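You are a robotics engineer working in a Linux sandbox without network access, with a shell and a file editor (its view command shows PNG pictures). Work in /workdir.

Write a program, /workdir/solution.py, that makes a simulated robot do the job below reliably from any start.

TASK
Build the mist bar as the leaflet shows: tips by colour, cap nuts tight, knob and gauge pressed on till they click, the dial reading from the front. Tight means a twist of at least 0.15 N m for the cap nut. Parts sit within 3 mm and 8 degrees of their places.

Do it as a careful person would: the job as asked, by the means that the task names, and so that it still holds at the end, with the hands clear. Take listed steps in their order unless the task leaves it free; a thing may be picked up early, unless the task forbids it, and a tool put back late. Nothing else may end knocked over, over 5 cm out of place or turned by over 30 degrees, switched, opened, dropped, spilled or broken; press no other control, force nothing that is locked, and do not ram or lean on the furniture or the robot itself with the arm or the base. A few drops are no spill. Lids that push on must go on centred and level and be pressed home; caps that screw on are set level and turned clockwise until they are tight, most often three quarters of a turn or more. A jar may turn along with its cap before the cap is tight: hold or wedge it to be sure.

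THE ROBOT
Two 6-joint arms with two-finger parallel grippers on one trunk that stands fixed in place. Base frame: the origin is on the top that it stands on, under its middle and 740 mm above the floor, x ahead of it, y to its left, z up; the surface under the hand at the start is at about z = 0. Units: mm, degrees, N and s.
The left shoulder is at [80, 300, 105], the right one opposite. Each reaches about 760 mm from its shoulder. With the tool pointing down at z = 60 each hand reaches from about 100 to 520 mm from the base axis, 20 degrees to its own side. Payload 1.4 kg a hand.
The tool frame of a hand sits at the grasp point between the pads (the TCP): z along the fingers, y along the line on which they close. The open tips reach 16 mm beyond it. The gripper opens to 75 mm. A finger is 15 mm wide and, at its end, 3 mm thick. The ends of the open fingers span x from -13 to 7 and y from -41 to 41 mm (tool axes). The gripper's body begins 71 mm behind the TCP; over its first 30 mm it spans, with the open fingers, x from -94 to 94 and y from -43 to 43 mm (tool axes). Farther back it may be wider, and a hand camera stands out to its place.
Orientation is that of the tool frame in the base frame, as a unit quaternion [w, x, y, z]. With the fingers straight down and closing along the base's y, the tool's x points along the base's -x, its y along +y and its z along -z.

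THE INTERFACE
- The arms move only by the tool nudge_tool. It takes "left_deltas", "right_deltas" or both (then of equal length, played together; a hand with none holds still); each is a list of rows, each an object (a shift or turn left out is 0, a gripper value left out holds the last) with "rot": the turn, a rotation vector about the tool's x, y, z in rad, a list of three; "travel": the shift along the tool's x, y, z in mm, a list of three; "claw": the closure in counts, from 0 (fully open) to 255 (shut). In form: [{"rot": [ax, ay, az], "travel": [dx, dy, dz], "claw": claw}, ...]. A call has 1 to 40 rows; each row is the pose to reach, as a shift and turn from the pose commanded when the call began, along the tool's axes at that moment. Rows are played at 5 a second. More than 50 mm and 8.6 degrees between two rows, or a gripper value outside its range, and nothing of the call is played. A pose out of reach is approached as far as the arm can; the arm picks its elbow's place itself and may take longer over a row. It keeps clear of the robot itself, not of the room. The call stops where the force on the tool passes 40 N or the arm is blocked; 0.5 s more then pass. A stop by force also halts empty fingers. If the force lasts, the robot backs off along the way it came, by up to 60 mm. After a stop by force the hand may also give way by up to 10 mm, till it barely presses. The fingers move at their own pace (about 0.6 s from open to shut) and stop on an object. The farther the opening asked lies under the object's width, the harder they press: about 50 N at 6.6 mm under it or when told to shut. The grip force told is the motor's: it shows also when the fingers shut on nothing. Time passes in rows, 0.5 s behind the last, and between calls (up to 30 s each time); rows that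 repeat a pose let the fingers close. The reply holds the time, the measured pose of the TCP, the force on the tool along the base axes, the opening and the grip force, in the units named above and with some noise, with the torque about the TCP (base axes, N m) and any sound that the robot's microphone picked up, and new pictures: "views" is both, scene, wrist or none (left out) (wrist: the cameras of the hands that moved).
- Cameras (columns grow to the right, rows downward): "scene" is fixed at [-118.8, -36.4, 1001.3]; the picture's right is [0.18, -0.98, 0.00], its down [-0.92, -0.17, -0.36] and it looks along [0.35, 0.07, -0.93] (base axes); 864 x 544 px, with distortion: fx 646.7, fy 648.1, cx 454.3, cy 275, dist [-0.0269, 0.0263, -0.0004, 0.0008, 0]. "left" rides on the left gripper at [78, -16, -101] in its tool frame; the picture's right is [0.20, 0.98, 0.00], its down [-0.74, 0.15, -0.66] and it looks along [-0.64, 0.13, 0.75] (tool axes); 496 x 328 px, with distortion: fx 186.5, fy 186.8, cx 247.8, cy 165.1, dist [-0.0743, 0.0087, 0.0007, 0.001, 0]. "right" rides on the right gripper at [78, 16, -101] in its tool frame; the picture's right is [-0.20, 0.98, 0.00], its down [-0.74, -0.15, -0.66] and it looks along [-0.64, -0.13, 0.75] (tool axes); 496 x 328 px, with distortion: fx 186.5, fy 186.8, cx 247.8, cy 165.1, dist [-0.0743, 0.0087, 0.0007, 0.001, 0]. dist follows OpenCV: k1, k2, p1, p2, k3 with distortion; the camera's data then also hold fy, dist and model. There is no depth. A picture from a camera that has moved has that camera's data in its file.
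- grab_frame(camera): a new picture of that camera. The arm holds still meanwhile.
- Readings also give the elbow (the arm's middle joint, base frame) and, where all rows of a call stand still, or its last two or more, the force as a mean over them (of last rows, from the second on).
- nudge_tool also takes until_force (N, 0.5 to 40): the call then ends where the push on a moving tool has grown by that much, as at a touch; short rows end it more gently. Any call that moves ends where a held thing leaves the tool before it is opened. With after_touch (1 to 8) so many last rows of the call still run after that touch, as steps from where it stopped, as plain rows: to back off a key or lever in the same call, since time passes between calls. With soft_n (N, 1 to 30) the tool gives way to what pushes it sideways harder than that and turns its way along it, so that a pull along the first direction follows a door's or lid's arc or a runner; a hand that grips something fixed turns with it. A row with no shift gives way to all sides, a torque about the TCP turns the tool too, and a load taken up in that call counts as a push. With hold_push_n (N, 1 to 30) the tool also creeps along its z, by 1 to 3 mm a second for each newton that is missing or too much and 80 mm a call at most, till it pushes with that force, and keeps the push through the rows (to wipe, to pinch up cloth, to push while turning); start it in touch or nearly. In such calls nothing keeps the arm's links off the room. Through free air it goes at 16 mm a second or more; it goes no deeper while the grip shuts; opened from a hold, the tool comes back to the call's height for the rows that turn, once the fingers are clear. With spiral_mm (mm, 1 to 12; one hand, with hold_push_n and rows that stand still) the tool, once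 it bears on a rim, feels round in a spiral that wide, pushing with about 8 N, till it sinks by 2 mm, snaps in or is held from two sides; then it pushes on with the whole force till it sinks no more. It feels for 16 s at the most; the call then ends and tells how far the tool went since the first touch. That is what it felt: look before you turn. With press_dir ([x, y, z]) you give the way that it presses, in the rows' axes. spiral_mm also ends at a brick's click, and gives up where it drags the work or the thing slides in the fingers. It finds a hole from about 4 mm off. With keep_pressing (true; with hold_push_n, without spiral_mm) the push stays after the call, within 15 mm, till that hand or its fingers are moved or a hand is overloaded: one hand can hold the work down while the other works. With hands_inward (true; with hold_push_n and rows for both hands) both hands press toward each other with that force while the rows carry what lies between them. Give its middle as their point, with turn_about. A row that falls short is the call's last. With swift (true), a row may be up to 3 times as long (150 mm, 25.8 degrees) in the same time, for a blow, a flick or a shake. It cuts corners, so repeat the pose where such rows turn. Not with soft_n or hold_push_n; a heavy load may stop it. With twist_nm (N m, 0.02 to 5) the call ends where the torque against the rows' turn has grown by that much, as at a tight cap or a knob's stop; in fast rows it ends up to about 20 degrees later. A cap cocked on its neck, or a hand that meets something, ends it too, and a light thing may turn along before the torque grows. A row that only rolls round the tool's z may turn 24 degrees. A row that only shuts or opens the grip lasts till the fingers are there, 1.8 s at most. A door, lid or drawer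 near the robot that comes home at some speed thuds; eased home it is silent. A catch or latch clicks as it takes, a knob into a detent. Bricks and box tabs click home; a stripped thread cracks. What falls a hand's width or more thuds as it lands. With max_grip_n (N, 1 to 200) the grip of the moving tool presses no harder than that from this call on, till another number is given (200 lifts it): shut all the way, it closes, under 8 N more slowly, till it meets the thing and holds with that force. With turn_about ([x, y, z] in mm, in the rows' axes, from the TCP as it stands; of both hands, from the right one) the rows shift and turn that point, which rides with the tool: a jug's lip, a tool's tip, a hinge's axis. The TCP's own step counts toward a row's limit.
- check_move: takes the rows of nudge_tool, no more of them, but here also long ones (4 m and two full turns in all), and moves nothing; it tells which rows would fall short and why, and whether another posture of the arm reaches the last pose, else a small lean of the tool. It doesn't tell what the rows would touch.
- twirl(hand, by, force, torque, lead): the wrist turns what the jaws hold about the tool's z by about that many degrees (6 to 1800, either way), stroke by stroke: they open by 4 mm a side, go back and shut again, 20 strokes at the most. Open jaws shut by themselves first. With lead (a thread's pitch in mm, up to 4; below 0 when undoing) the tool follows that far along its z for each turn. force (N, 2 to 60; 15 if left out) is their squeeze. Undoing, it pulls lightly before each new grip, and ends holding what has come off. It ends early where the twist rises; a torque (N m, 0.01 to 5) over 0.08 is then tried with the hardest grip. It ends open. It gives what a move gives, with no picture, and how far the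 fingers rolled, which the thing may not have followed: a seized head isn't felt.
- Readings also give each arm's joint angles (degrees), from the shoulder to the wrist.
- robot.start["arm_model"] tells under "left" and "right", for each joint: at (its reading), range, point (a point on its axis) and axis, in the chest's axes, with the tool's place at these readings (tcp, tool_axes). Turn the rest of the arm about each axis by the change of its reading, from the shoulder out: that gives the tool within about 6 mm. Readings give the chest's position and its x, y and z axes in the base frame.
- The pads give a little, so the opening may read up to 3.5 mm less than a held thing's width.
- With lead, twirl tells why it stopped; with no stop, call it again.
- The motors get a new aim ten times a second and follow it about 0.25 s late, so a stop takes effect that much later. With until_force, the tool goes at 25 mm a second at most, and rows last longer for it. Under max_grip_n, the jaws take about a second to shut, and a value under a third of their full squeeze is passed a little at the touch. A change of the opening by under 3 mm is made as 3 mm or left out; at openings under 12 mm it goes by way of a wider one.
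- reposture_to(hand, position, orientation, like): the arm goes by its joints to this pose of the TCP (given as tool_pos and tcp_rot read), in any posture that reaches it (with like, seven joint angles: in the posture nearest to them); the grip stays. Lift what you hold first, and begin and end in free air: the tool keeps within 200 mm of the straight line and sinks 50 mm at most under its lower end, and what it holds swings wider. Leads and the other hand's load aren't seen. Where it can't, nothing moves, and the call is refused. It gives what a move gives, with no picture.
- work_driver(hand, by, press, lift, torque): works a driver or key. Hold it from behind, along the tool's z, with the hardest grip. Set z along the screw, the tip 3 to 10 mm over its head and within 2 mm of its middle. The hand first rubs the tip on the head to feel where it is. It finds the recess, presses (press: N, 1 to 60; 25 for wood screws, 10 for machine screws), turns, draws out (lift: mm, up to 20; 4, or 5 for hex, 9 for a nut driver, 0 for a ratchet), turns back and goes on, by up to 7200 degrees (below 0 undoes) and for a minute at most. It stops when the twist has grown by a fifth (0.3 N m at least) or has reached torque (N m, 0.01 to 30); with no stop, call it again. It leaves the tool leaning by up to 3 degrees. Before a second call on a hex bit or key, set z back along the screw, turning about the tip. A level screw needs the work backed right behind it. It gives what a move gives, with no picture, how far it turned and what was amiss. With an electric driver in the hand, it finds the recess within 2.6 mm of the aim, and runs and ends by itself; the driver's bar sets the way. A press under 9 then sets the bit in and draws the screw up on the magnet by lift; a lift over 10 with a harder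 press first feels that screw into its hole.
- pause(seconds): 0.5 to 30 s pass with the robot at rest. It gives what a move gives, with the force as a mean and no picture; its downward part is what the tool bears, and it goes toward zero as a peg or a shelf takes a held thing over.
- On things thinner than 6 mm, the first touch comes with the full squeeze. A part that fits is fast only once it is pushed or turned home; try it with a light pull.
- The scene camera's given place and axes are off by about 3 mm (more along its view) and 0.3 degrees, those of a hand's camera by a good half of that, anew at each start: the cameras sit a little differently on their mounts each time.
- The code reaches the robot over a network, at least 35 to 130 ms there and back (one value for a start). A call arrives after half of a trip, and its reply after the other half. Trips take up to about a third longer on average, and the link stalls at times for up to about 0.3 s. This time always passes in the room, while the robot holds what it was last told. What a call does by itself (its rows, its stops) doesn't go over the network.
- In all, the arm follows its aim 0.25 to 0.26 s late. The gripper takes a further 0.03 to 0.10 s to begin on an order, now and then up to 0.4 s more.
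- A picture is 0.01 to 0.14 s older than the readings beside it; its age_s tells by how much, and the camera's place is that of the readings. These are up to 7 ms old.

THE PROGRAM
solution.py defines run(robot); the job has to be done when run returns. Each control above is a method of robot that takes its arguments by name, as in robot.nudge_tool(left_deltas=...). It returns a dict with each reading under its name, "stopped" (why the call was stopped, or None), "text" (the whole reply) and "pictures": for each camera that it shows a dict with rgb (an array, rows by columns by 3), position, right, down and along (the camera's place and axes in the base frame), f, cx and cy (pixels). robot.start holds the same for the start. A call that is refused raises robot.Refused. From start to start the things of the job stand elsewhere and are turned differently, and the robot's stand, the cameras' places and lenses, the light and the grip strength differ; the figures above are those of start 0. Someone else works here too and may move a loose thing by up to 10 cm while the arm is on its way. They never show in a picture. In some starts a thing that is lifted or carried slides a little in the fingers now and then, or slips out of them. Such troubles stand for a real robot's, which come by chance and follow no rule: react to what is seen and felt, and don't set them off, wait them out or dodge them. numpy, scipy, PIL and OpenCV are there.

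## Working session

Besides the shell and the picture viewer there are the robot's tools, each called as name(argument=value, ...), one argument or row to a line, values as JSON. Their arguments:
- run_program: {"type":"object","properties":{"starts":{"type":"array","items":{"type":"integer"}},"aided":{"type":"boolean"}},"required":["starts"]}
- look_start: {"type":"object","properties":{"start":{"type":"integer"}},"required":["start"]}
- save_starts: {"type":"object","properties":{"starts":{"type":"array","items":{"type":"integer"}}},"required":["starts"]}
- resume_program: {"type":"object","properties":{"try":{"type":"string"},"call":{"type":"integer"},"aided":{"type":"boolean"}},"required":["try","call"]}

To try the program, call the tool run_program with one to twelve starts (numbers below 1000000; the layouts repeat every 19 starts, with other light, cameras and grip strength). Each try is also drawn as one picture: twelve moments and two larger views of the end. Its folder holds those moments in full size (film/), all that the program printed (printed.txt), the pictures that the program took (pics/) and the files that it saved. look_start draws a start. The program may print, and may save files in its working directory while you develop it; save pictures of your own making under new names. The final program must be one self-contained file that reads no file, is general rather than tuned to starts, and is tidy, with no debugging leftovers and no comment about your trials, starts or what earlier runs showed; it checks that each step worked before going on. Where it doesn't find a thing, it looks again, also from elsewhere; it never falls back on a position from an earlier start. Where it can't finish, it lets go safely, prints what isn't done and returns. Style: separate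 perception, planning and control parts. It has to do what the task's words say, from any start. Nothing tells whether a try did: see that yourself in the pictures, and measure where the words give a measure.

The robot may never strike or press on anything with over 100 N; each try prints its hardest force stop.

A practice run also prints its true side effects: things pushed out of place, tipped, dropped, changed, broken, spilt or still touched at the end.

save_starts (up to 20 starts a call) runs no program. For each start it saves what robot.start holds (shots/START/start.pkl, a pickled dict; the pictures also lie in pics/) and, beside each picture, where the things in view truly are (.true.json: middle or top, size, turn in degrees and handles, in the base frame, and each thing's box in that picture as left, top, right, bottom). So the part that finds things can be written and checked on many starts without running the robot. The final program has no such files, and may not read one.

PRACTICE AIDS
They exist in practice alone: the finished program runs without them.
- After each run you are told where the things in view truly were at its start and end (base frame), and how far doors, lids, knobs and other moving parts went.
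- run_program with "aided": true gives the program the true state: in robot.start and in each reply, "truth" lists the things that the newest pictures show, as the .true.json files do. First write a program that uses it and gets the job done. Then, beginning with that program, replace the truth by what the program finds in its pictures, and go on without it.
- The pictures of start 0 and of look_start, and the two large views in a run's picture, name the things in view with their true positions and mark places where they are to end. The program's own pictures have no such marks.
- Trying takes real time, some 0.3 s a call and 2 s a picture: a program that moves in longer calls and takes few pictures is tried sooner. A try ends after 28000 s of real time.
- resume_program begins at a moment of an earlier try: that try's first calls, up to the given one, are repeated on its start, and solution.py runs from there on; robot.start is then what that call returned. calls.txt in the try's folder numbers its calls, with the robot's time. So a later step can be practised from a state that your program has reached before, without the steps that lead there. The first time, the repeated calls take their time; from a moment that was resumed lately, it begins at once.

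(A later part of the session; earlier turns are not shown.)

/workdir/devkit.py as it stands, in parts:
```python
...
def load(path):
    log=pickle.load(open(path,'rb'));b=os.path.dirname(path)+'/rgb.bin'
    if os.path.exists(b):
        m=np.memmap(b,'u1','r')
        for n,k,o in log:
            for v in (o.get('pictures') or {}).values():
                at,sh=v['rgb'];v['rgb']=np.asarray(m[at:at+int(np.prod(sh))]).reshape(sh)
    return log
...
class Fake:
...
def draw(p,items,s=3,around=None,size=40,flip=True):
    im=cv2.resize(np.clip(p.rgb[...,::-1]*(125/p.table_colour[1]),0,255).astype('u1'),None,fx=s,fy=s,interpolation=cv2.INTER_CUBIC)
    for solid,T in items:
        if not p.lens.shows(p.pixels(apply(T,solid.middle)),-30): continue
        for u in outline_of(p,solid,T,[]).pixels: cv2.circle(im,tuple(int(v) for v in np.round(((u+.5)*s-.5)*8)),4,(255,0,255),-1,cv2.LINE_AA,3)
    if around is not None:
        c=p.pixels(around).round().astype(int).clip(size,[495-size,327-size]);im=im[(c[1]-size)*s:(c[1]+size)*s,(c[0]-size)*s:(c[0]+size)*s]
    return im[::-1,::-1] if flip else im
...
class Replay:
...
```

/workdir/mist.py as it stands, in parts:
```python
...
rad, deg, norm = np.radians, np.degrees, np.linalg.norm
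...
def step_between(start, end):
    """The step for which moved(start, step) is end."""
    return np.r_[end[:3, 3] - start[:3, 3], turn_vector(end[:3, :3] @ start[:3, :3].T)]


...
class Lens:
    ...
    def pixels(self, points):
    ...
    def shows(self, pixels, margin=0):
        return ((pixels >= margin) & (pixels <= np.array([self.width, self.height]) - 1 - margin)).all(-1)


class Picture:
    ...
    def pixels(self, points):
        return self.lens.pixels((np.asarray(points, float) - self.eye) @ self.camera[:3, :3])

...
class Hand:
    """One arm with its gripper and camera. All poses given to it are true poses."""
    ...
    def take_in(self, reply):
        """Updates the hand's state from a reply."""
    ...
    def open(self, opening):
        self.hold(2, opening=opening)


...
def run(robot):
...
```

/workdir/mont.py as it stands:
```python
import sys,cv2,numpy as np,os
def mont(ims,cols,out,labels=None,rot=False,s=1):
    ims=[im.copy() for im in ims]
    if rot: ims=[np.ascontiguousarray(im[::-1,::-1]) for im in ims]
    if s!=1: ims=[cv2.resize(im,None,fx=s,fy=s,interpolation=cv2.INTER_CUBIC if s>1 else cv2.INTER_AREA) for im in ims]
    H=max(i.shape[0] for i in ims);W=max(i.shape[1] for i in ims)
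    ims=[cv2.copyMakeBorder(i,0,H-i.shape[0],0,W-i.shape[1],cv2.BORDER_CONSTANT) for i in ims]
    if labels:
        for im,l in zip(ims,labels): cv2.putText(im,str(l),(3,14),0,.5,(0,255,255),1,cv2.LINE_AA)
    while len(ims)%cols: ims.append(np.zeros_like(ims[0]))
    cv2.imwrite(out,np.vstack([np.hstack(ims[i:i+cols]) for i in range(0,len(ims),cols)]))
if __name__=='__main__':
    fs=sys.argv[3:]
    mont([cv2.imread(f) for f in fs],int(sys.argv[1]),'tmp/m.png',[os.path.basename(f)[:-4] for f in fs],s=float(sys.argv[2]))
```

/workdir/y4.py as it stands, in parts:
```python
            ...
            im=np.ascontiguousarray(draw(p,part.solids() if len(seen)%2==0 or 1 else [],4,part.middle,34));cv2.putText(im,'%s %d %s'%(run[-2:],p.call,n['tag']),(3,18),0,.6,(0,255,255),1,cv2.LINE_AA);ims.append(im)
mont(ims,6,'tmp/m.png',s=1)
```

```bash
cd /workdir; cat rep.py; head -c 600 runs/026_start7/calls.txt; cat > z4.py <<'E'
import sys,devkit
from devkit import *
r=Replay(f'runs/{sys.argv[1]}/log.pkl');N=int(sys.argv[2])
for f in('trace','local','truth','shot','snap','yt','calls','yaw_of','heard','keep','case'): setattr(mist,f,lambda *a,**k:None)
A=[]
old=Hand.take_in
oldplay=Hand.play
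def play(s,path,*a,**k):
    b=s.joints.copy();a0=s.aim.copy()
    try: oldplay(s,path,*a,**k)
    finally:
        import inspect
        A.append((r.i,s.side,inspect.stack()[1].function,inspect.stack()[2].function,b,a0,s.aim.copy(),s.joints.copy()))
        if r.i>N: pickle.dump(A,open('tmp/aims.pkl','wb'));sys.exit()
Hand.play=play
mist.run(r)
E
OMP_NUM_THREADS=1 timeout 550 python z4.py 026_start7 345
```

```text
import sys,os
from devkit import *
import devkit
for run in sys.argv[1:]:
    os.makedirs('/tmp/rep'+run,exist_ok=True);os.chdir('/tmp/rep'+run);Dev.notes=[];Dev.shots=[]
    r=begin(Replay(f'/workdir/runs/{run}/log.pkl'))
    try: mist.run(r)
    except Exception as e: print(run,repr(e)[:100])
    pickle.dump(Dev.notes,open(f'/workdir/runs/{run}/notes.pkl','wb'));os.remove('rgb.bin');print(run,len(Dev.notes))
1 2.0 s nudge_tool
2 4.2 s nudge_tool
3 8.4 s nudge_tool
4 10.4 s nudge_tool
5 14.9 s nudge_tool
6 15.7 s nudge_tool
7 18.7 s nudge_tool
8 20.7 s nudge_tool
9 22.8 s nudge_tool
10 27.0 s nudge_tool
11 29.0 s nudge_tool
12 34.4 s nudge_tool
13 36.6 s nudge_tool
14 40.4 s nudge_tool
15 44.5 s nudge_tool
16 46.5 s nudge_tool
17 49.5 s nudge_tool
18 51.7 s nudge_tool
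19 55.1 s nudge_tool
20 58.6 s nudge_tool
21 62.4 s nudge_tool
22 64.4 s nudge_tool
23 68.6 s nudge_tool
24 72.5 s nudge_tool
25 74.7 s nudge_tool
26 99.5 s nudge_tool
27 100.2 s reposture_to
28 101.0 s nudge_tool
29 102.8 s nudge_tooTrying again, as the left hand does not reach far enough.
Trying again, as the fingers did not close on the seal.
```

```bash
cd /workdir; cat > z5.py <<'E'
import pickle,numpy as np
np.set_printoptions(precision=2,suppress=True,linewidth=190,sign=' ',floatmode='fixed')
A=pickle.load(open('tmp/aims.pkl','rb'));d=np.degrees
for i,s,f,g,b,a0,a,q in A:
    if 243<=i<=255 or 328<=i<=340: print(i,f[:6].ljust(6),g[:8].ljust(8),'dAim',d(a-a0),'dq',d(q-b),'lag',d(a-q))
print('ease:')
for i,s,f,g,b,a0,a,q in A:
    if f=='ease' or g=='close': print(i,s[0],(f if f=='ease' else g).ljust(5),'lag before',d(a0-b),'dq',d(q-b))
E
python z5.py
```

```text
243 hold   look     dAim [ 0.00  0.00  0.00  0.00  0.00  0.00] dq [ 0.01  0.33 -0.60  0.35  0.03  0.11] lag [ 0.09 -0.52  0.63 -0.43  0.10  0.06]
244 follow glide    dAim [  0.21  -5.94  23.04 -17.43   0.26   0.37] dq [  0.11  -6.21  24.39 -18.06   0.36   0.11] lag [ 0.20 -0.25 -0.72  0.20  0.01  0.33]
245 follow glide    dAim [ 0.05 -0.60  7.27 -6.69 -0.22  0.16] dq [ 0.14 -0.52  6.07 -5.87 -0.11  0.25] lag [ 0.10 -0.33  0.48 -0.62 -0.10  0.24]
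246 inch   feel_flo dAim [-0.10  1.74 -0.48  0.62  0.10 -0.24] dq [ 0.05  0.04 -0.00 -0.04  0.18 -0.02] lag [-0.05  1.37  0.00  0.04 -0.18  0.02]
247 follow glide    dAim [-0.18 -1.58 -1.89  1.86 -0.18 -0.18] dq [-0.12  0.02 -1.56  1.73 -0.07 -0.12] lag [-0.11 -0.22 -0.33  0.17 -0.28 -0.04]
248 inch   approach dAim [ 0.11 -0.22  0.33  0.47 -0.43  0.04] dq [ 0.13 -0.31  0.10  0.70 -0.49 -0.05] lag [-0.13 -0.14 -0.10 -0.06 -0.22  0.05]
249 inch   approach dAim [ 0.13  0.14  0.10 -0.51  0.51 -0.05] dq [ 0.04 -0.24  0.80 -0.90  0.08  0.08] lag [-0.04  0.24 -0.80  0.33  0.21 -0.08]
250 inch   approach dAim [ 0.04 -0.52  0.80  0.10 -0.42  0.08] dq [ 0.01 -0.20  0.30  0.26 -0.10 -0.07] lag [-0.01 -0.07 -0.30  0.17 -0.11  0.07]
251 inch   approach dAim [ 0.01 -0.16  0.30 -0.71 -0.08 -0.07] dq [-0.01 -0.05  0.13 -0.48  0.01  0.08] lag [ 0.01 -0.18 -0.13 -0.06 -0.21 -0.08]
252 inch   approach dAim [-0.01 -0.11  0.13 -0.32  0.39  0.08] dq [-0.03  0.07 -0.35  0.12  0.21  0.02] lag [ 0.03 -0.35  0.35 -0.50 -0.02 -0.02]
253 hold   close    dAim [ 0.00  0.00  0.00  0.00  0.00  0.00] dq [ 0.04 -0.69  0.45 -0.47  0.07  0.01] lag [-0.01  0.34 -0.10 -0.03 -0.09 -0.02]
254 ease   give_up  dAim [ 0.01 -0.34  0.10  0.03  0.09  0.02] dq [-0.12 -0.12  0.07 -0.04 -0.03 -0.00] lag [ 0.12  0.12 -0.07  0.04  0.03  0.00]
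255 ease   let_go   dAim [-0.12 -0.12  0.07 -0.04 -0.03 -0.00] dq [ 0.04  0.19 -0.24  0.21  0.01  0.05] lag [-0.04 -0.19  0.24 -0.21 -0.01 -0.05]
328 follow glide    dAim [ 0.00 -0.05  0.94 -0.94  0.00  0.00] dq [-0.02  0.02  0.61 -0.66  0.01 -0.02] lag [-0.10 -0.37  0.47 -0.44  0.07 -0.22]
329 inch   touch_do dAim [ 0.10  0.91 -0.47 -0.07 -1.51  0.22] dq [ 0.08  0.43 -0.44 -0.03 -1.16 -0.05] lag [-0.08  0.11  0.44 -0.48 -0.28  0.05]
330 inch   touch_do dAim [ 0.08  0.31 -0.44  0.98 -0.26 -0.05] dq [ 0.16  0.29 -0.23  0.60 -0.28  0.08] lag [-0.16  0.13  0.23 -0.11 -0.26 -0.08]
331 inch   touch_do dAim [ 0.16  1.28 -0.23  0.11  0.26  0.08] dq [-0.09  0.59 -0.22  0.18 -0.02  0.04] lag [ 0.09  0.81  0.22 -0.18  0.02 -0.04]
332 hold   look     dAim [ 0.00  0.00  0.00  0.00  0.00  0.00] dq [ 0.04 -0.03  0.00 -0.01  0.03 -0.03] lag [ 0.05  0.84  0.22 -0.17 -0.01 -0.01]
333 inch   back_off dAim [-0.05 -1.30 -0.22  0.17  0.01  0.01] dq [-0.20  0.15 -0.38  0.32 -0.02  0.04] lag [ 0.20 -0.60  0.38 -0.32  0.02 -0.04]
334 inch   touch_do dAim [-0.20 -0.33 -0.38 -0.12  1.19  0.04] dq [-0.05 -0.18 -0.60  0.06  1.07 -0.00] lag [ 0.05 -0.76  0.60 -0.50  0.14  0.00]
335 inch   touch_do dAim [-0.05  1.05 -0.60  0.74  0.09 -0.00] dq [ 0.28  0.18  0.00  0.28  0.32  0.09] lag [-0.28  0.10 -0.00 -0.04 -0.08 -0.09]
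336 inch   touch_do dAim [ 0.28  1.21  0.00  0.04  0.08  0.09] dq [-0.08  0.56  0.43 -0.22 -0.14 -0.05] lag [ 0.08  0.75 -0.43  0.22  0.14  0.05]
337 wiggle engage   dAim [ 0.00  0.00  0.00  0.00  0.00  0.00] dq [ 0.21  0.51 -0.50  0.28  0.16  0.20] lag [-0.13  0.25  0.07 -0.06 -0.02 -0.15]
338 ease   let_go   dAim [ 0.13 -0.25 -0.07  0.06  0.02  0.15] dq [-0.06  0.25 -0.71  0.53 -0.15 -0.05] lag [ 0.06 -0.25  0.71 -0.53  0.15  0.05]
339 hold   open     dAim [ 0.00  0.00  0.00  0.00  0.00  0.00] dq [-0.06 -0.08  0.05 -0.07  0.04  0.04] lag [ 0.13 -0.16  0.66 -0.46  0.12  0.01]
340 follow glide    dAim [ 0.00  1.60 -8.42  7.10  0.00  0.00] dq [ 0.00  1.01 -7.43  6.29 -0.04 -0.11] lag [ 0.12  0.43 -0.33  0.35  0.15  0.12]
ease:
34 l close lag before [ 0.01 -0.40 -0.07 -0.00 -0.04  0.02] dq [-0.05 -0.28 -0.04  0.06 -0.08  0.15]
53 l ease  lag before [-0.07 -0.28  0.63 -0.62  0.13  0.06] dq [ 0.05 -0.01 -0.01  0.01  0.01  0.05]
64 r close lag before [-0.24  0.20 -0.18  0.12  0.13 -0.05] dq [-0.20  0.15 -0.17  0.03 -0.02 -0.02]
93 r ease  lag before [-0.19  1.10  0.56 -0.72 -0.64 -0.19] dq [-0.03 -0.08 -0.05  0.39 -0.05  0.05]
107 l ease  lag before [-0.11  0.02 -0.02 -0.04 -0.08 -0.12] dq [ 0.00 -0.00  0.00 -0.00 -0.00 -0.00]
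108 l ease  lag before [-0.00  0.00 -0.00  0.00  0.00  0.00] dq [ 0.00  0.00  0.00  0.00  0.00  0.00]
147 r close lag before [ 0.11  0.30 -0.38  0.28  0.17  0.04] dq [-0.12  0.11 -0.35  0.39  0.19  0.00]
168 r ease  lag before [ 0.08  0.26  0.29 -0.35 -0.37 -0.05] dq [-0.02  0.00 -0.06  0.08  0.10 -0.05]
183 r close lag before [ 0.01  0.22  0.11 -0.08 -0.17  0.01] dq [-0.01  0.26  0.08  0.02 -0.15  0.04]
204 r ease  lag before [-0.02  0.51  1.14 -1.07 -0.01 -0.01] dq [ 0.02 -0.19  0.15 -0.07  0.04  0.02]
220 r close lag before [-0.23 -0.32 -0.22 -0.02 -0.20 -0.08] dq [-0.14 -0.27 -0.16 -0.01 -0.08 -0.18]
237 r ease  lag before [-0.11  0.32  0.34 -0.38  0.09  0.06] dq [ 0.04 -0.14  0.14 -0.11  0.05  0.04]
253 r close lag before [ 0.03 -0.35  0.35 -0.50 -0.02 -0.02] dq [ 0.04 -0.69  0.45 -0.47  0.07  0.01]
254 r ease  lag before [-0.01  0.34 -0.10 -0.03 -0.09 -0.02] dq [-0.12 -0.12  0.07 -0.04 -0.03 -0.00]
255 r ease  lag before [ 0.12  0.12 -0.07  0.04  0.03  0.00] dq [ 0.04  0.19 -0.24  0.21  0.01  0.05]
292 r close lag before [ 0.15 -0.65 -0.00  0.37  0.40  0.11] dq [ 0.04 -0.61  0.94 -0.34  0.09  0.08]
307 r ease  lag before [-0.15  0.16  0.50 -0.52 -0.07  0.02] dq [-0.03 -0.07  0.02 -0.01 -0.11 -0.02]
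321 r close lag before [-0.06  0.26 -0.09  0.16  0.00 -0.05] dq [ 0.05  0.20 -0.05  0.08  0.16  0.05]
338 r ease  lag before [-0.13  0.25  0.07 -0.06 -0.02 -0.15] dq [-0.06  0.25 -0.71  0.53 -0.15 -0.05]
```

```bash
cd /workdir; cat > z6.py <<'E'
from devkit import *
np.set_printoptions(precision=2,suppress=True,linewidth=190,sign=' ',floatmode='fixed')
A=pickle.load(open('tmp/aims.pkl','rb'));d=np.degrees
log=load('runs/026_start7/log.pkl');H={s:Hand(Fake(log[0][2]),s) for s in('left','right')}
for i,s,f,g,b,a0,a,q in A:
    if f=='hold':
        T=H[s].arm.read_tool;e0=step_between(T(a),T(b));e1=step_between(T(a),T(q))
        print(i,s[0],g[:5],'dq',d(q-b),'off before',e0[:3],d(e0[3:]),'after',e1[:3],d(e1[3:]),log[i-1][0][:3])
E
python z6.py
```

```text
28 l look dq [ 0.01 -0.04  0.05 -0.06 -0.00  0.03] off before [ 0.00 -0.10 -0.20] [ 0.13  0.10  0.00] after [ 0.00 -0.20 -0.20] [ 0.11  0.05  0.03] rep
34 l close dq [-0.05 -0.28 -0.04  0.06 -0.08  0.15] off before [-0.79  0.47 -2.38] [ 0.20  0.43 -0.00] after [-0.49  0.27 -0.68] [ 0.02  0.22  0.18] nud
39 l look dq [ 0.00  0.07 -0.13  0.09  0.01  0.04] off before [ 0.40  0.50 -0.10] [ 0.01  0.01  0.04] after [ 0.40  0.50 -0.10] [ 0.04  0.04  0.09] rep
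45 l look dq [-0.07 -0.07  0.06 -0.05 -0.04  0.01] off before [-0.63 -0.92  7.71] [-0.65 -0.73 -0.15] after [-0.33 -0.62  7.91] [-0.71 -0.75 -0.08] nud
54 l open dq [-0.02  0.00  0.02 -0.02 -0.00 -0.02] off before [-0.30 -0.30  0.10] [-0.00 -0.00 -0.00] after [-0.20 -0.20  0.00] [ 0.00  0.00 -0.00] nud
60 r look dq [ 0.01 -0.02  0.03  0.01  0.03  0.07] off before [ 1.10  0.70  0.20] [ 0.13  0.00  0.10] after [ 1.10  0.60  0.20] [ 0.09 -0.03  0.04] rep
64 r close dq [-0.20  0.15 -0.17  0.03 -0.02 -0.02] off before [-2.07  0.10  0.77] [ 0.16  0.09  0.19] after [-0.57  0.50  0.47] [ 0.16  0.11  0.01] nud
70 r look dq [ 0.05 -0.03  0.17 -0.09  0.02  0.14] off before [-0.10 -0.30 -0.20] [-0.10  0.07  0.15] after [-0.50 -0.30 -0.70] [-0.14  0.07  0.05] rep
79 r look dq [ 0.04  0.05 -0.10  0.06  0.02 -0.02] off before [ 0.77  0.39  4.21] [ 0.50 -0.48 -0.07] after [ 0.77  0.69  4.31] [ 0.48 -0.49 -0.02] nud
94 r open dq [ 0.12  0.08 -0.10  0.03 -0.01 -0.04] off before [-0.90 -1.00  0.90] [-0.15  0.20 -0.08] after [-1.20 -0.10  0.80] [-0.15  0.22  0.08] nud
101 l look dq [ 0.02  0.05 -0.02  0.03  0.02  0.08] off before [-0.30 -0.20 -0.10] [ 0.00  0.11  0.00] after [-0.30 -0.20 -0.10] [ 0.03  0.10  0.06] rep
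104 l look dq [-0.13  0.04 -0.03 -0.01 -0.09 -0.09] off before [-0.20  0.10  0.10] [-0.02 -0.08 -0.06] after [-0.20  0.10  0.10] [ 0.02  0.01 -0.02] rep
109 l open dq [ 0.05 -0.00  0.00 -0.00 -0.00 -0.06] off before [ 0.00  0.00  0.00] [ 0.00  0.00  0.00] after [-0.10 -0.00  0.00] [ 0.03  0.00 -0.11] nud
139 r look dq [ 0.01  0.02 -0.03  0.03  0.01 -0.04] off before [ 0.50 -0.20  0.50] [ 0.00  0.00 -0.00] after [ 0.50 -0.20  0.50] [-0.00 -0.02  0.04] rep
147 r close dq [-0.12  0.11 -0.35  0.39  0.19  0.00] off before [ 0.34 -0.31  0.84] [ 0.25  0.11 -0.01] after [ 1.84 -0.51  1.34] [ 0.07 -0.04 -0.19] nud
152 r look dq [-0.16 -0.02  0.04 -0.02 -0.03 -0.12] off before [-0.80  0.60 -0.50] [-0.02  0.08  0.04] after [-0.40 -0.30 -0.60] [-0.05  0.06 -0.00] rep
158 r look dq [-0.01 -0.01  0.02 -0.02 -0.02 -0.01] off before [-0.23  0.57  4.80] [ 0.43 -0.69  0.01] after [-0.23  0.57  4.80] [ 0.44 -0.70  0.02] nud
169 r open dq [-0.02  0.01 -0.01  0.00 -0.01 -0.02] off before [ 0.20 -0.40  0.20] [-0.11 -0.03 -0.03] after [ 0.30 -0.50  0.20] [-0.11 -0.03 -0.03] nud
174 r look dq [ 0.01 -0.00  0.05 -0.03 -0.01 -0.04] off before [ 0.40 -0.00  0.20] [ 0.00  0.01 -0.16] after [ 0.30  0.00  0.00] [-0.01  0.02 -0.10] rep
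183 r close dq [-0.01  0.26  0.08  0.02 -0.15  0.04] off before [ 0.75  0.19  1.99] [ 0.15 -0.26 -0.03] after [ 0.05 -0.41 -0.11] [-0.11  0.04 -0.06] nud
188 r look dq [-0.08  0.00 -0.07  0.02 -0.03 -0.04] off before [-0.90  0.90 -0.50] [-0.01 -0.00  0.11] after [-0.40  0.60 -0.20] [ 0.04 -0.03  0.07] rep
194 r look dq [ 0.03 -0.01 -0.01  0.01  0.05  0.06] off before [ 0.33  0.28  8.10] [ 0.63 -0.82  0.03] after [ 0.23  0.38  8.20] [ 0.60 -0.85 -0.01] nud
205 r open dq [-0.01 -0.02  0.08 -0.06 -0.00 -0.01] off before [-0.20 -0.10  0.70] [ 0.04 -0.10 -0.00] after [-0.20 -0.20  0.50] [ 0.04 -0.10 -0.00] nud
210 r look dq [ 0.16  0.41 -1.39  0.69  0.05 -0.00] off before [ 1.40 -1.40 -1.40] [-0.29  0.13 -0.16] after [ 0.70 -0.20  1.10] [-0.05 -0.02 -0.01] rep
220 r close dq [-0.14 -0.27 -0.16 -0.01 -0.08 -0.18] off before [-1.80 -0.85 -3.48] [-0.59  0.04  0.12] after [-0.40 -0.25 -0.68] [-0.17 -0.08  0.16] nud
225 r look dq [ 0.02  0.01 -0.04  0.03  0.03  0.02] off before [-0.50  0.00 -0.40] [-0.04  0.11  0.11] after [-0.50  0.10 -0.30] [-0.06  0.09  0.11] rep
231 r look dq [ 0.05  0.01 -0.06  0.07 -0.02  0.05] off before [ 0.68  0.10  7.25] [ 0.64 -1.06  0.03] after [ 0.38  0.40  7.45] [ 0.64 -1.02  0.02] nud
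238 r open dq [-0.01  0.12 -0.16  0.14 -0.04 -0.00] off before [-0.20  0.10  0.30] [ 0.03 -0.11 -0.00] after [-0.20  0.20  0.20] [ 0.00 -0.00  0.00] nud
243 r look dq [ 0.01  0.33 -0.60  0.35  0.03  0.11] off before [ 0.50 -0.50 -1.50] [-0.21  0.16  0.10] after [ 0.40 -0.50 -1.80] [-0.28  0.18 -0.00] rep
253 r close dq [ 0.04 -0.69  0.45 -0.47  0.07  0.01] off before [-0.05 -1.17 -1.58] [-0.48  0.15 -0.05] after [ 0.15 -0.17  2.42] [ 0.18 -0.15 -0.04] nud
256 r open dq [-0.00 -0.03  0.04 -0.00 -0.00 -0.00] off before [-0.40 -0.00 -0.60] [-0.15  0.06 -0.01] after [-0.40 -0.10 -0.50] [-0.15  0.06 -0.01] nud
286 r look dq [ 0.14 -0.00  0.38 -0.01 -0.00  0.07] off before [ 1.40  0.30  1.40] [ 0.09 -0.07 -0.02] after [-0.10 -0.10 -0.30] [-0.25  0.09  0.06] rep
292 r close dq [ 0.04 -0.61  0.94 -0.34  0.09  0.08] off before [ 0.50  0.70 -5.39] [-0.11  0.42  0.06] after [-0.20 -0.70 -4.59] [-0.15  0.36  0.01] nud
297 r look dq [ 0.03 -0.08  0.11 -0.11  0.10  0.11] off before [-0.20  0.20 -0.30] [-0.04  0.13  0.23] after [-0.20  0.20 -0.30] [-0.04  0.01  0.13] rep
302 r look dq [ 0.04  0.00 -0.00 -0.02  0.02 -0.00] off before [ 0.78 -0.44  7.33] [ 0.56 -0.97 -0.11] after [ 0.78 -0.24  7.33] [ 0.55 -0.99 -0.07] nud
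308 r open dq [ 0.00  0.00  0.02 -0.02  0.00 -0.00] off before [-0.10  0.10  0.30] [ 0.11  0.00  0.02] after [-0.10  0.10  0.20] [ 0.11  0.00  0.02] nud
313 r look dq [ 0.02  0.01 -0.01  0.01  0.02 -0.00] off before [ 0.10  0.50  0.00] [ 0.11 -0.01  0.01] after [ 0.10  0.50 -0.00] [ 0.09 -0.00  0.03] rep
321 r close dq [ 0.05  0.20 -0.05  0.08  0.16  0.05] off before [ 0.56  0.15  0.77] [-0.09 -0.32  0.01] after [ 0.16  0.06  0.07] [-0.17 -0.04 -0.01] nud
326 r look dq [ 0.02  0.13 -0.17  0.16  0.07 -0.01] off before [ 0.40 -0.00  0.10] [ 0.15 -0.06  0.00] after [ 0.40 -0.10 -0.10] [ 0.02 -0.02  0.02] rep
332 r look dq [ 0.04 -0.03  0.00 -0.01  0.03 -0.03] off before [ 0.69 -0.14  6.80] [ 0.60 -0.60 -0.13] after [ 0.59  0.06  7.00] [ 0.60 -0.66 -0.06] nud
339 r open dq [-0.06 -0.08  0.05 -0.07  0.04  0.04] off before [ 0.30  0.20  1.30] [ 0.06  0.15  0.01] after [ 0.80 -0.10  1.70] [ 0.11  0.05 -0.10] nud
```

```bash
cd /workdir; for k in 4 6; do echo == $k; cut -c1-150 runs/026_start$k/log.txt | grep -v "slip?\|stroke\|twist" | awk '/^spool/{f=1} f' | head -90; done
```

```text
== 4
spool 0 right 2/-12 45/-12 cost 8.5 [ 175.04 -226.3     6.9 ] -> [237.61 -18.39   6.9 ] call 952
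   track 1.20 (-1.5 0.0 -0.0) T(2.5 0.3 0.1) t90 z-2-16
   track 1.28 (0.6 0.2 0.0) T(1.9 0.1 0.1) t90 z-2-16
  floor 1.9 err 1.7 [1.4, -0.9, 6.7]
   track 1.18 (0.3 0.1 0.0) T(1.6 0.0 -1.6) t90 z-2-16
  take tries 1 miss [ 0.68  0.22 -0.58]
  closed 13.0 mid [-2.68 -0.02 10.93] T(1.6 0.0 -1.6) t90 z-2-16
  carry 45/-13 966
  put down 1.32 [-0.72 -0.7   0.  ] T(1.3 0.2 0.1) t90 z-2-16
spool 0 right 44/46 -15/-44 cost 4.6 [223.69 -32.16   6.9 ] -> [144.   0.   0.] call 972
   track 1.32 (-1.0 0.1 -0.0) T(2.1 0.8 0.1) t90 z-2-16
   track 1.20 (0.5 0.6 0.0) T(2.1 -0.0 0.1) t90 z-2-16
  floor 1.9 err 0.2 [-4.1, -2.6, 6.8]
   track 0.85 (-15.2 -0.0 -0.0) T(13.4 10.1 -0.1) t90 z-2-16
   track 1.16 (7.3 0.8 0.0) T(8.7 4.5 -0.1) t90 z-2-16
   track 1.02 (-8.9 -1.1 -0.0) T(14.4 11.4 -0.1) t90 z-2-16
   track 1.09 (0.1 0.9 -0.0) T(15.0 10.7 -0.1) t90 z-2-16
   track 1.17 (9.7 -1.3 0.0) T(7.1 4.8 -0.1) t90 z-2-16
   track 1.23 (2.7 -0.7 0.0) T(4.7 3.4 -0.1) t90 z-2-16
  take tries 5 miss [7.72 6.   0.17]
TROUBLE the fingers did not close on the spool 986
LOOK AGAIN 990
spool 0 left -135/36 45/-44 cost 9.1 [236.74 -19.32   6.9 ] -> [176. -48.   0.] call 1018
   track 1.03 (0.3 2.7 0.0) T(-9.5 -7.6 0.1) t90 z0-14
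   track 1.14 (5.8 0.2 0.0) T(-5.5 -3.5 0.1) t90 z0-14
  floor 1.9 err 1.8 [0.2, 1.0, 4.8]
   track 1.15 (0.6 -0.7 0.0) T(-4.6 -3.6 -1.7) t90 z0-14
   track 1.08 (0.6 0.2 0.0) T(-4.3 -3.0 -1.7) t90 z0-14
  take tries 2 miss [-0.5  -0.57  0.66]
  closed 12.8 mid [-2.53 -0.57 15.21] T(-4.3 -2.0 -1.7) t90 z0-14
  carry 45/-44 1034
  put down 0.86 [0. 0. 1.] T(-6.8 -5.5 -11.8) t90 z0-14
spool 0 left -60/0 -90/0 cost 1.3 [162.76 -58.54  18.75] -> [376.49  64.42  22.  ] call 1040
   track 0.00 (0.0 0.0 0.0) T(-6.8 -5.5 -11.8) t90 z0-14
TROUBLE the spool is not where it was 1044
LOOK AGAIN 1048
spool 0 right 41/46 -15/-44 cost 4.7 [144.03 -72.81   6.9 ] -> [128. -48.   0.] call 1072
   track 1.11 (1.1 -0.6 0.0) T(10.7 8.5 0.1) t90 z0-14
   track 1.33 (3.5 -0.3 0.0) T(7.9 6.5 0.1) t90 z0-14
  floor 1.9 err 1.3 [-2.7, -2.3, 9.5]
   track 1.32 (-2.1 0.7 -0.0) T(9.9 7.3 -1.2) t90 z0-14
   track 1.29 (-3.1 0.6 -0.0) T(12.7 8.9 -1.2) t90 z0-14
   track 1.32 (0.4 -0.5 0.0) T(12.0 9.0 -1.2) t90 z0-14
  take tries 3 miss [-0.17 -0.83 -0.64]
  closed 12.8 mid [-2.13  0.12 15.63] T(11.0 9.0 -1.2) t90 z0-14
  carry -15/-46 1087
  put down 1.02 [-0.97  0.23  0.  ] T(1.7 -1.8 0.1) t90 z-1-15
spool 0 right 167/36 90/36 cost 9.7 [101.31 -36.25   6.9 ] -> [128.   -19.25   6.9 ] call 1093
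   track 0.85 (6.8 0.9 0.0) T(8.5 -2.4 0.1) t90 z-1-15
   track 1.05 (-5.4 0.2 -0.0) T(3.3 -0.9 0.1) t90 z-1-15
  floor 1.9 err 1.9 [1.7, -0.5, 6.4]
   track 1.04 (-0.4 -0.2 -0.0) T(2.8 -0.9 -1.8) t90 z-1-15
   track 1.06 (0.6 -0.2 0.0) T(3.3 -1.2 -1.8) t90 z-1-15
  take tries 2 miss [-0.77  0.38 -0.24]
  closed 12.8 mid [ 1.37  0.96 12.29] T(2.3 -1.2 -1.8) t90 z0-14
  carry 90/49 1109
  put down 1.12 [-0.01  1.    0.  ] T(1.6 -13.5 0.1) t90 z0-14
gauge 4 right 27/0 0/0 cost 0.1 [ 326.33 -294.87   22.75] -> [ 376.04 -185.58   34.  ] call 1115
   track 1.86 (0.6 -1.0 0.0) T(1.7 1.5 0.2) t0 z4-42
   track 1.71 (-0.1 -0.1 -0.0) T(1.8 1.7 0.2) t0 z4-42
   track 1.47 (0.6 0.1 0.0) T(1.2 1.3 0.2) t0 z4-42
   track 1.51 (0.9 0.7 0.0) T(0.8 0.3 0.2) t0 z4-42
  take tries 2 miss [0.52 0.42 0.55]
  closed 39.3 mid [ 1.   -0.02 17.5 ] T(0.8 0.3 0.2) t0 z4-42
  carry -1/1 1128
   hover 2 (0.3 -4.0 -1.6) lean 1 T(0.1 -0.4 1.7) t1 z50-89
   rim z 1.1 then (0.4 -4.3 0.2) T(-0.2 0.3 0.5) t1 z47-87
   hover 2 (-0.4 0.1 -3.1) lean 0 T(0.4 0.5 0.1) t0 z51-89
  peck 6.3 [4.8, 2.0, 0.0]
  snapped before 23 yaw -88
  home? T(-0.3 0.3 0.2) t0 z34-72 yaw -88
   seen_on 1.61 0.85 -2.6
== 6
spool 0 left -107/46 45/-44 cost 5.5 [232.63 -84.4    6.9 ] -> [176. -32.   0.] call 1274
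   track 1.25 (0.6 1.3 0.0) T(1.3 1.3 0.1) t90 z-2-16
   track 1.03 (3.5 -0.2 0.0) T(2.2 4.7 0.1) t90 z-2-16
  floor 1.9 err 1.3 [-0.7, 3.4, 4.0]
   track 1.16 (-5.4 0.5 -0.0) T(0.5 -0.5 -1.2) t90 z-2-16
   track 0.93 (-13.6 -1.4 -0.0) T(-0.7 -14.1 -1.2) t90 z-2-16
   track 0.99 (-8.4 1.8 -0.0) T(-4.2 -21.9 -1.2) t90 z-2-16
   track 0.90 (-3.5 -1.6 -0.0) T(-3.3 -25.6 -1.2) t90 z-2-16
   track 0.93 (-0.2 0.6 -0.0) T(-3.9 -25.7 -1.2) t90 z-2-16
  take tries 5 miss [-0.31 -0.3   0.55]
TROUBLE the fingers did not close on the spool 1287
LOOK AGAIN 1291
```

```bash
cd /workdir; cat > z7.py <<'E'
from devkit import *
ims=[]
for run,lo,hi in (('026_start4',990,1024),('026_start4',1048,1076)):
    log=load(f'runs/{run}/log.pkl');notes=[n for n in pickle.load(open(f'runs/{run}/notes.pkl','rb')) if 'scene' in n]
    H={s:Hand(Fake(log[0][2]),s) for s in('left','right')}
    for n in notes: H[n['side']].arm.errors=n['errors']
    got=[]
    for i in range(lo,hi):
        n,k,o=log[i];h=H[k['hand']];h.take_in(o)
        T=[t for t in o.get('truth') or [] if 'spool' in t['name']]
        if h.picture and T:
            c=np.array(T[0]['centre'])-(1.3,.3,0);p=h.picture
            if p.lens.shows(p.pixels(c),10): got.append((norm(p.eye-c),p,c,i))
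    for d,p,c,i in sorted(got,key=lambda g:g[0])[:10]:
        im=np.ascontiguousarray(draw(p,[],5,c,30));cv2.putText(im,'%d d%d'%(i,d),(3,18),0,.6,(0,255,255),1,cv2.LINE_AA);ims.append(im)
mont(ims,5,'tmp/m.png',s=1)
E
python z7.py
```

```text
(no output)
```

View /workdir/tmp/m.png

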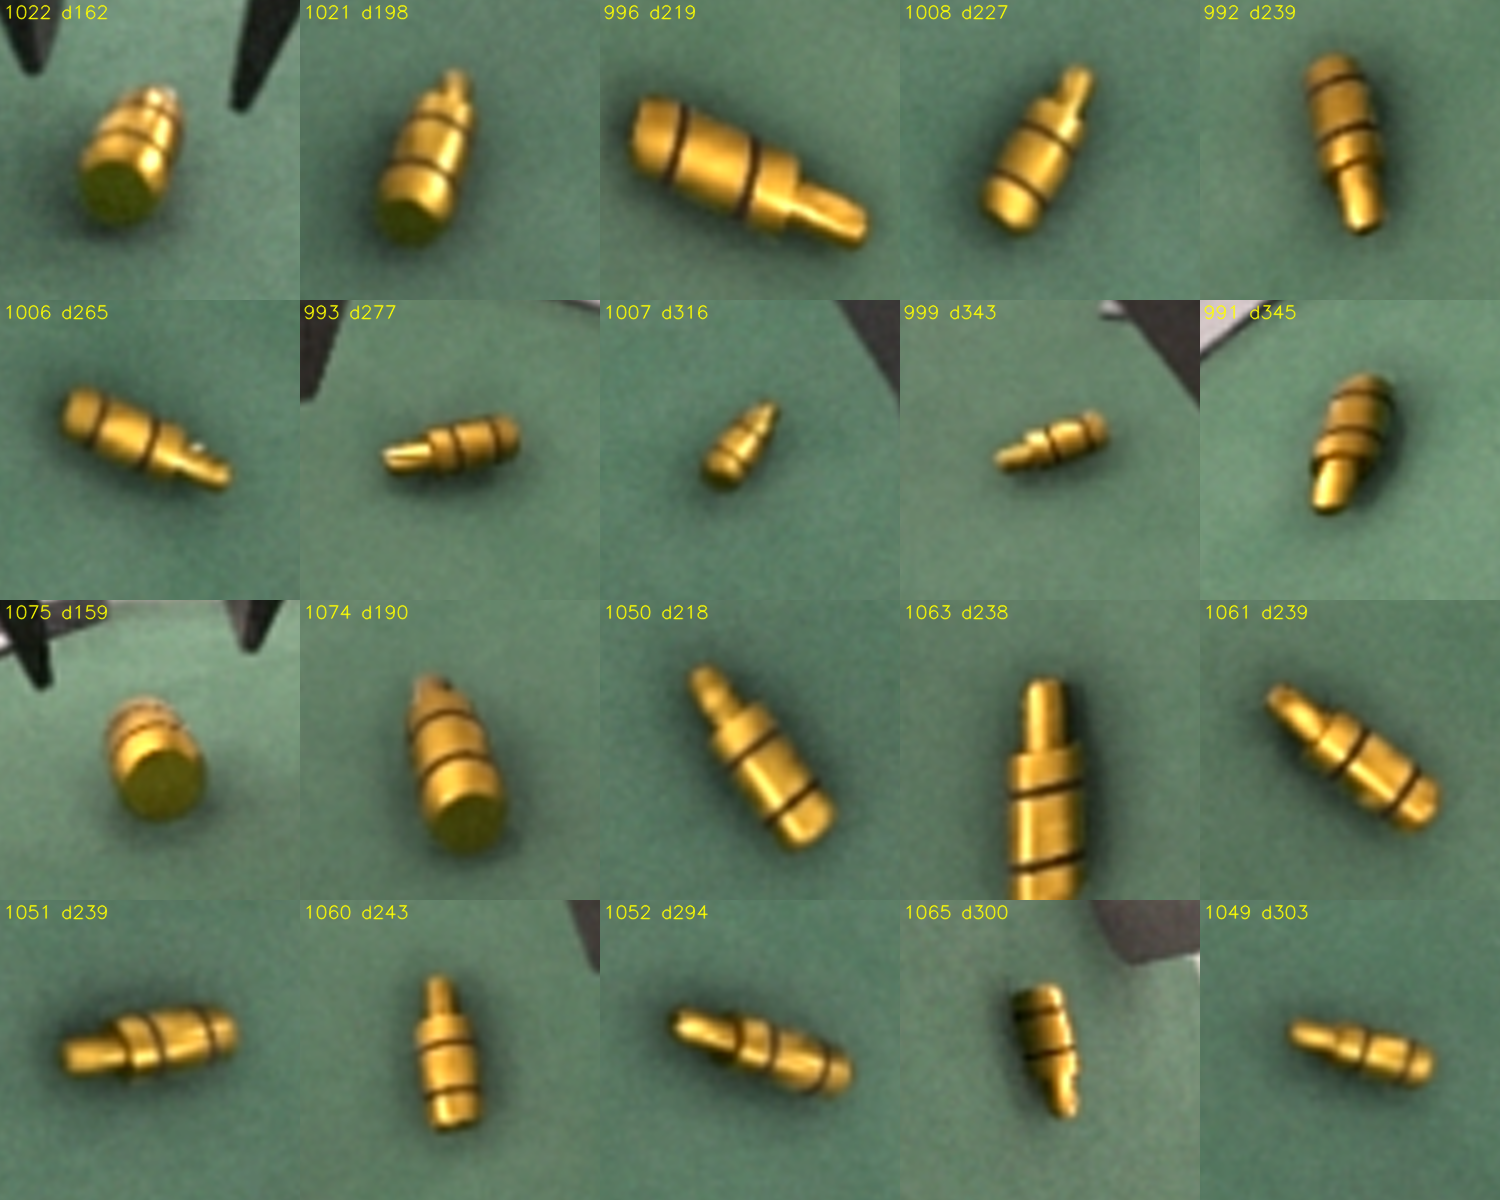

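```bash
cd /workdir; cat > solution.py <<'E'
def run(robot):
    def show(o): print(o['right_tool_pos'],o['right_width'],o['right_force'],[(t['name'][-8:],t['centre'],t['tilt'],t['foot_top_z']) for t in o.get('truth') or [] if 'red' in t['name'] or abs(t['centre'][1])<6])
    show(robot.start)
    for w in (13,19.5):
        show(robot.nudge_tool(right_deltas=[{'claw':int(round(255*(1-w/75)))}]*2,views='wrist'))
E
```

```text
(no output)
```

resume_program(
  try="026_start7",
  call=338,
  aided=true,
)

```text
start 7: the program ran to its end; ended at 642 s after 2 calls; force stops 0; side effects: none; picture: runs/027_start7/film.png
truly, at the start (base frame, mm): green strainer middle [107.0, 180.0, 18.0], turned -64.0 degrees; red spray tip middle [319.0, -384.0, 13.0], turned -112.0 degrees; green strainer middle [362.0, 184.0, 18.0], turned -144.0 degrees; yellow spray tip middle [211.0, -136.0, 9.0], turned 85.0 degrees; green strainer middle [82.0, 113.0, 18.0], turned -75.0 degrees; blue spray tip middle [355.0, -333.0, 13.0], turned -68.0 degrees; brass valve spool middle [221.0, -239.0, 19.0], turned -146.0 degrees; cap nut middle [295.0, -1.0, 13.0], turned -99.0 degrees; cap nut middle [270.0, -59.0, 13.0], turned 16.0 degrees; cap nut middle [296.0, -198.0, 13.0], turned -112.0 degrees; orange valve knob middle [427.0, 153.0, 9.0], turned 162.0 degrees; pressure gauge middle [381.0, -393.0, 23.0], turned -112.0 degrees; tip board middle [369.0, -345.0, 7.0], turned -112.0 degrees; strainer board middle [258.0, 140.0, 9.0], turned -90.0 degrees; leaflet middle [609.0, 18.0, 133.0], turned -90.0 degrees
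truly, at the end (base frame, mm): green strainer middle [377.0, -120.0, 44.0], turned -170.0 degrees; black seal middle [377.0, -121.0, 55.0], turned 157.0 degrees; red spray tip middle [377.0, 0.0, 66.0], turned -47.0 degrees; green strainer middle [377.0, 0.0, 44.0], turned -178.0 degrees; black seal middle [378.0, -60.0, 55.0], turned -97.0 degrees; yellow spray tip middle [211.0, -136.0, 9.0], turned 85.0 degrees; green strainer middle [377.0, -60.0, 44.0], turned 45.0 degrees; black seal middle [377.0, 0.0, 55.0], turned -122.0 degrees; blue spray tip middle [355.0, -333.0, 13.0], turned -68.0 degrees; brass valve spool middle [221.0, -239.0, 19.0], turned -146.0 degrees; cap nut middle [295.0, -1.0, 13.0], turned -99.0 degrees; cap nut middle [270.0, -59.0, 13.0], turned 16.0 degrees; cap nut middle [296.0, -198.0, 13.0], turned -112.0 degrees; orange valve knob middle [427.0, 153.0, 9.0], turned 162.0 degrees; pressure gauge middle [381.0, -393.0, 23.0], turned -112.0 degrees; strainer board middle [258.0, 140.0, 9.0], turned -90.0 degrees
[375.2, -3.4, 82.3] 9.8 [-7.0, -6.6, -2.7] [('pray tip', [378.0, 2.0, 68.0], 2, [58.0, 77.0]), ('strainer', [377.0, 0.0, 44.0], 3, [26.0, 63.0]), ('cap nut', [295.0, -1.0, 13.0], 0, [0.0, 25.0])]
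[375.7, -3.8, 82.7] 12.7 [0.2, -0.3, 0.0] [('pray tip', [377.0, 0.0, 66.0], 0, [57.0, 75.0]), ('strainer', [377.0, 0.0, 44.0], 0, [26.0, 62.0]), ('ack seal', [377.0, 0.0, 55.0], 0, [53.0, 57.0]), ('cap nut', [295.0, -1.0, 13.0], 0, [0.0, 25.0])]
[375.7, -4.2, 82.9] 19.7 [0.0, 0.3, 0.2] [('pray tip', [377.0, 0.0, 66.0], 0, [57.0, 75.0]), ('strainer', [377.0, 0.0, 44.0], 0, [26.0, 62.0]), ('ack seal', [377.0, 0.0, 55.0], 0, [53.0, 57.0]), ('cap nut', [295.0, -1.0, 13.0], 0, [0.0, 25.0])]
```

```bash
cd /workdir; sed -i 's/for w in (13,19.5)/for w in (19.5,)/' solution.py
```

```text
(no output)
```

resume_program(
  try="026_start7",
  call=338,
  aided=true,
)

```text
start 7: the program ran to its end; ended at 640 s after 1 calls; force stops 0; side effects: none; picture: runs/028_start7/film.png
truly, at the start (base frame, mm): green strainer middle [107.0, 180.0, 18.0], turned -64.0 degrees; red spray tip middle [319.0, -384.0, 13.0], turned -112.0 degrees; green strainer middle [362.0, 184.0, 18.0], turned -144.0 degrees; yellow spray tip middle [211.0, -136.0, 9.0], turned 85.0 degrees; green strainer middle [82.0, 113.0, 18.0], turned -75.0 degrees; blue spray tip middle [355.0, -333.0, 13.0], turned -68.0 degrees; brass valve spool middle [221.0, -239.0, 19.0], turned -146.0 degrees; cap nut middle [295.0, -1.0, 13.0], turned -99.0 degrees; cap nut middle [270.0, -59.0, 13.0], turned 16.0 degrees; cap nut middle [296.0, -198.0, 13.0], turned -112.0 degrees; orange valve knob middle [427.0, 153.0, 9.0], turned 162.0 degrees; pressure gauge middle [381.0, -393.0, 23.0], turned -112.0 degrees; tip board middle [369.0, -345.0, 7.0], turned -112.0 degrees; strainer board middle [258.0, 140.0, 9.0], turned -90.0 degrees; leaflet middle [609.0, 18.0, 133.0],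 turned -90.0 degrees
truly, at the end (base frame, mm): green strainer middle [377.0, -120.0, 44.0], turned -170.0 degrees; black seal middle [377.0, -121.0, 55.0], turned 157.0 degrees; red spray tip middle [376.0, 0.0, 66.0], turned -51.0 degrees; green strainer middle [377.0, 0.0, 44.0], turned 179.0 degrees; black seal middle [378.0, -60.0, 55.0], turned -97.0 degrees; yellow spray tip middle [211.0, -136.0, 9.0], turned 85.0 degrees; green strainer middle [377.0, -60.0, 44.0], turned 45.0 degrees; black seal middle [376.0, 0.0, 55.0], turned -124.0 degrees; blue spray tip middle [355.0, -333.0, 13.0], turned -68.0 degrees; brass valve spool middle [221.0, -239.0, 19.0], turned -146.0 degrees; cap nut middle [295.0, -1.0, 13.0], turned -99.0 degrees; cap nut middle [270.0, -59.0, 13.0], turned 16.0 degrees; cap nut middle [296.0, -198.0, 13.0], turned -112.0 degrees; orange valve knob middle [427.0, 153.0, 9.0], turned 162.0 degrees; pressure gauge middle [381.0, -393.0, 23.0], turned -112.0 degrees; strainer board middle [258.0, 140.0, 9.0], turned -90.0 degrees
[375.2, -3.4, 82.3] 9.8 [-7.0, -6.6, -2.7] [('pray tip', [378.0, 2.0, 68.0], 2, [58.0, 77.0]), ('strainer', [377.0, 0.0, 44.0], 3, [26.0, 63.0]), ('ack seal', [377.0, 1.0, 55.0], 3, [53.0, 58.0]), ('cap nut', [295.0, -1.0, 13.0], 0, [0.0, 25.0])]
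[375.7, -3.8, 82.7] 19.7 [0.2, -0.3, 0.0] [('pray tip', [376.0, 0.0, 66.0], 0, [57.0, 75.0]), ('strainer', [377.0, 0.0, 44.0], 0, [26.0, 62.0]), ('ack seal', [376.0, 0.0, 55.0], 0, [53.0, 57.0]), ('cap nut', [295.0, -1.0, 13.0], 0, [0.0, 25.0])]
```

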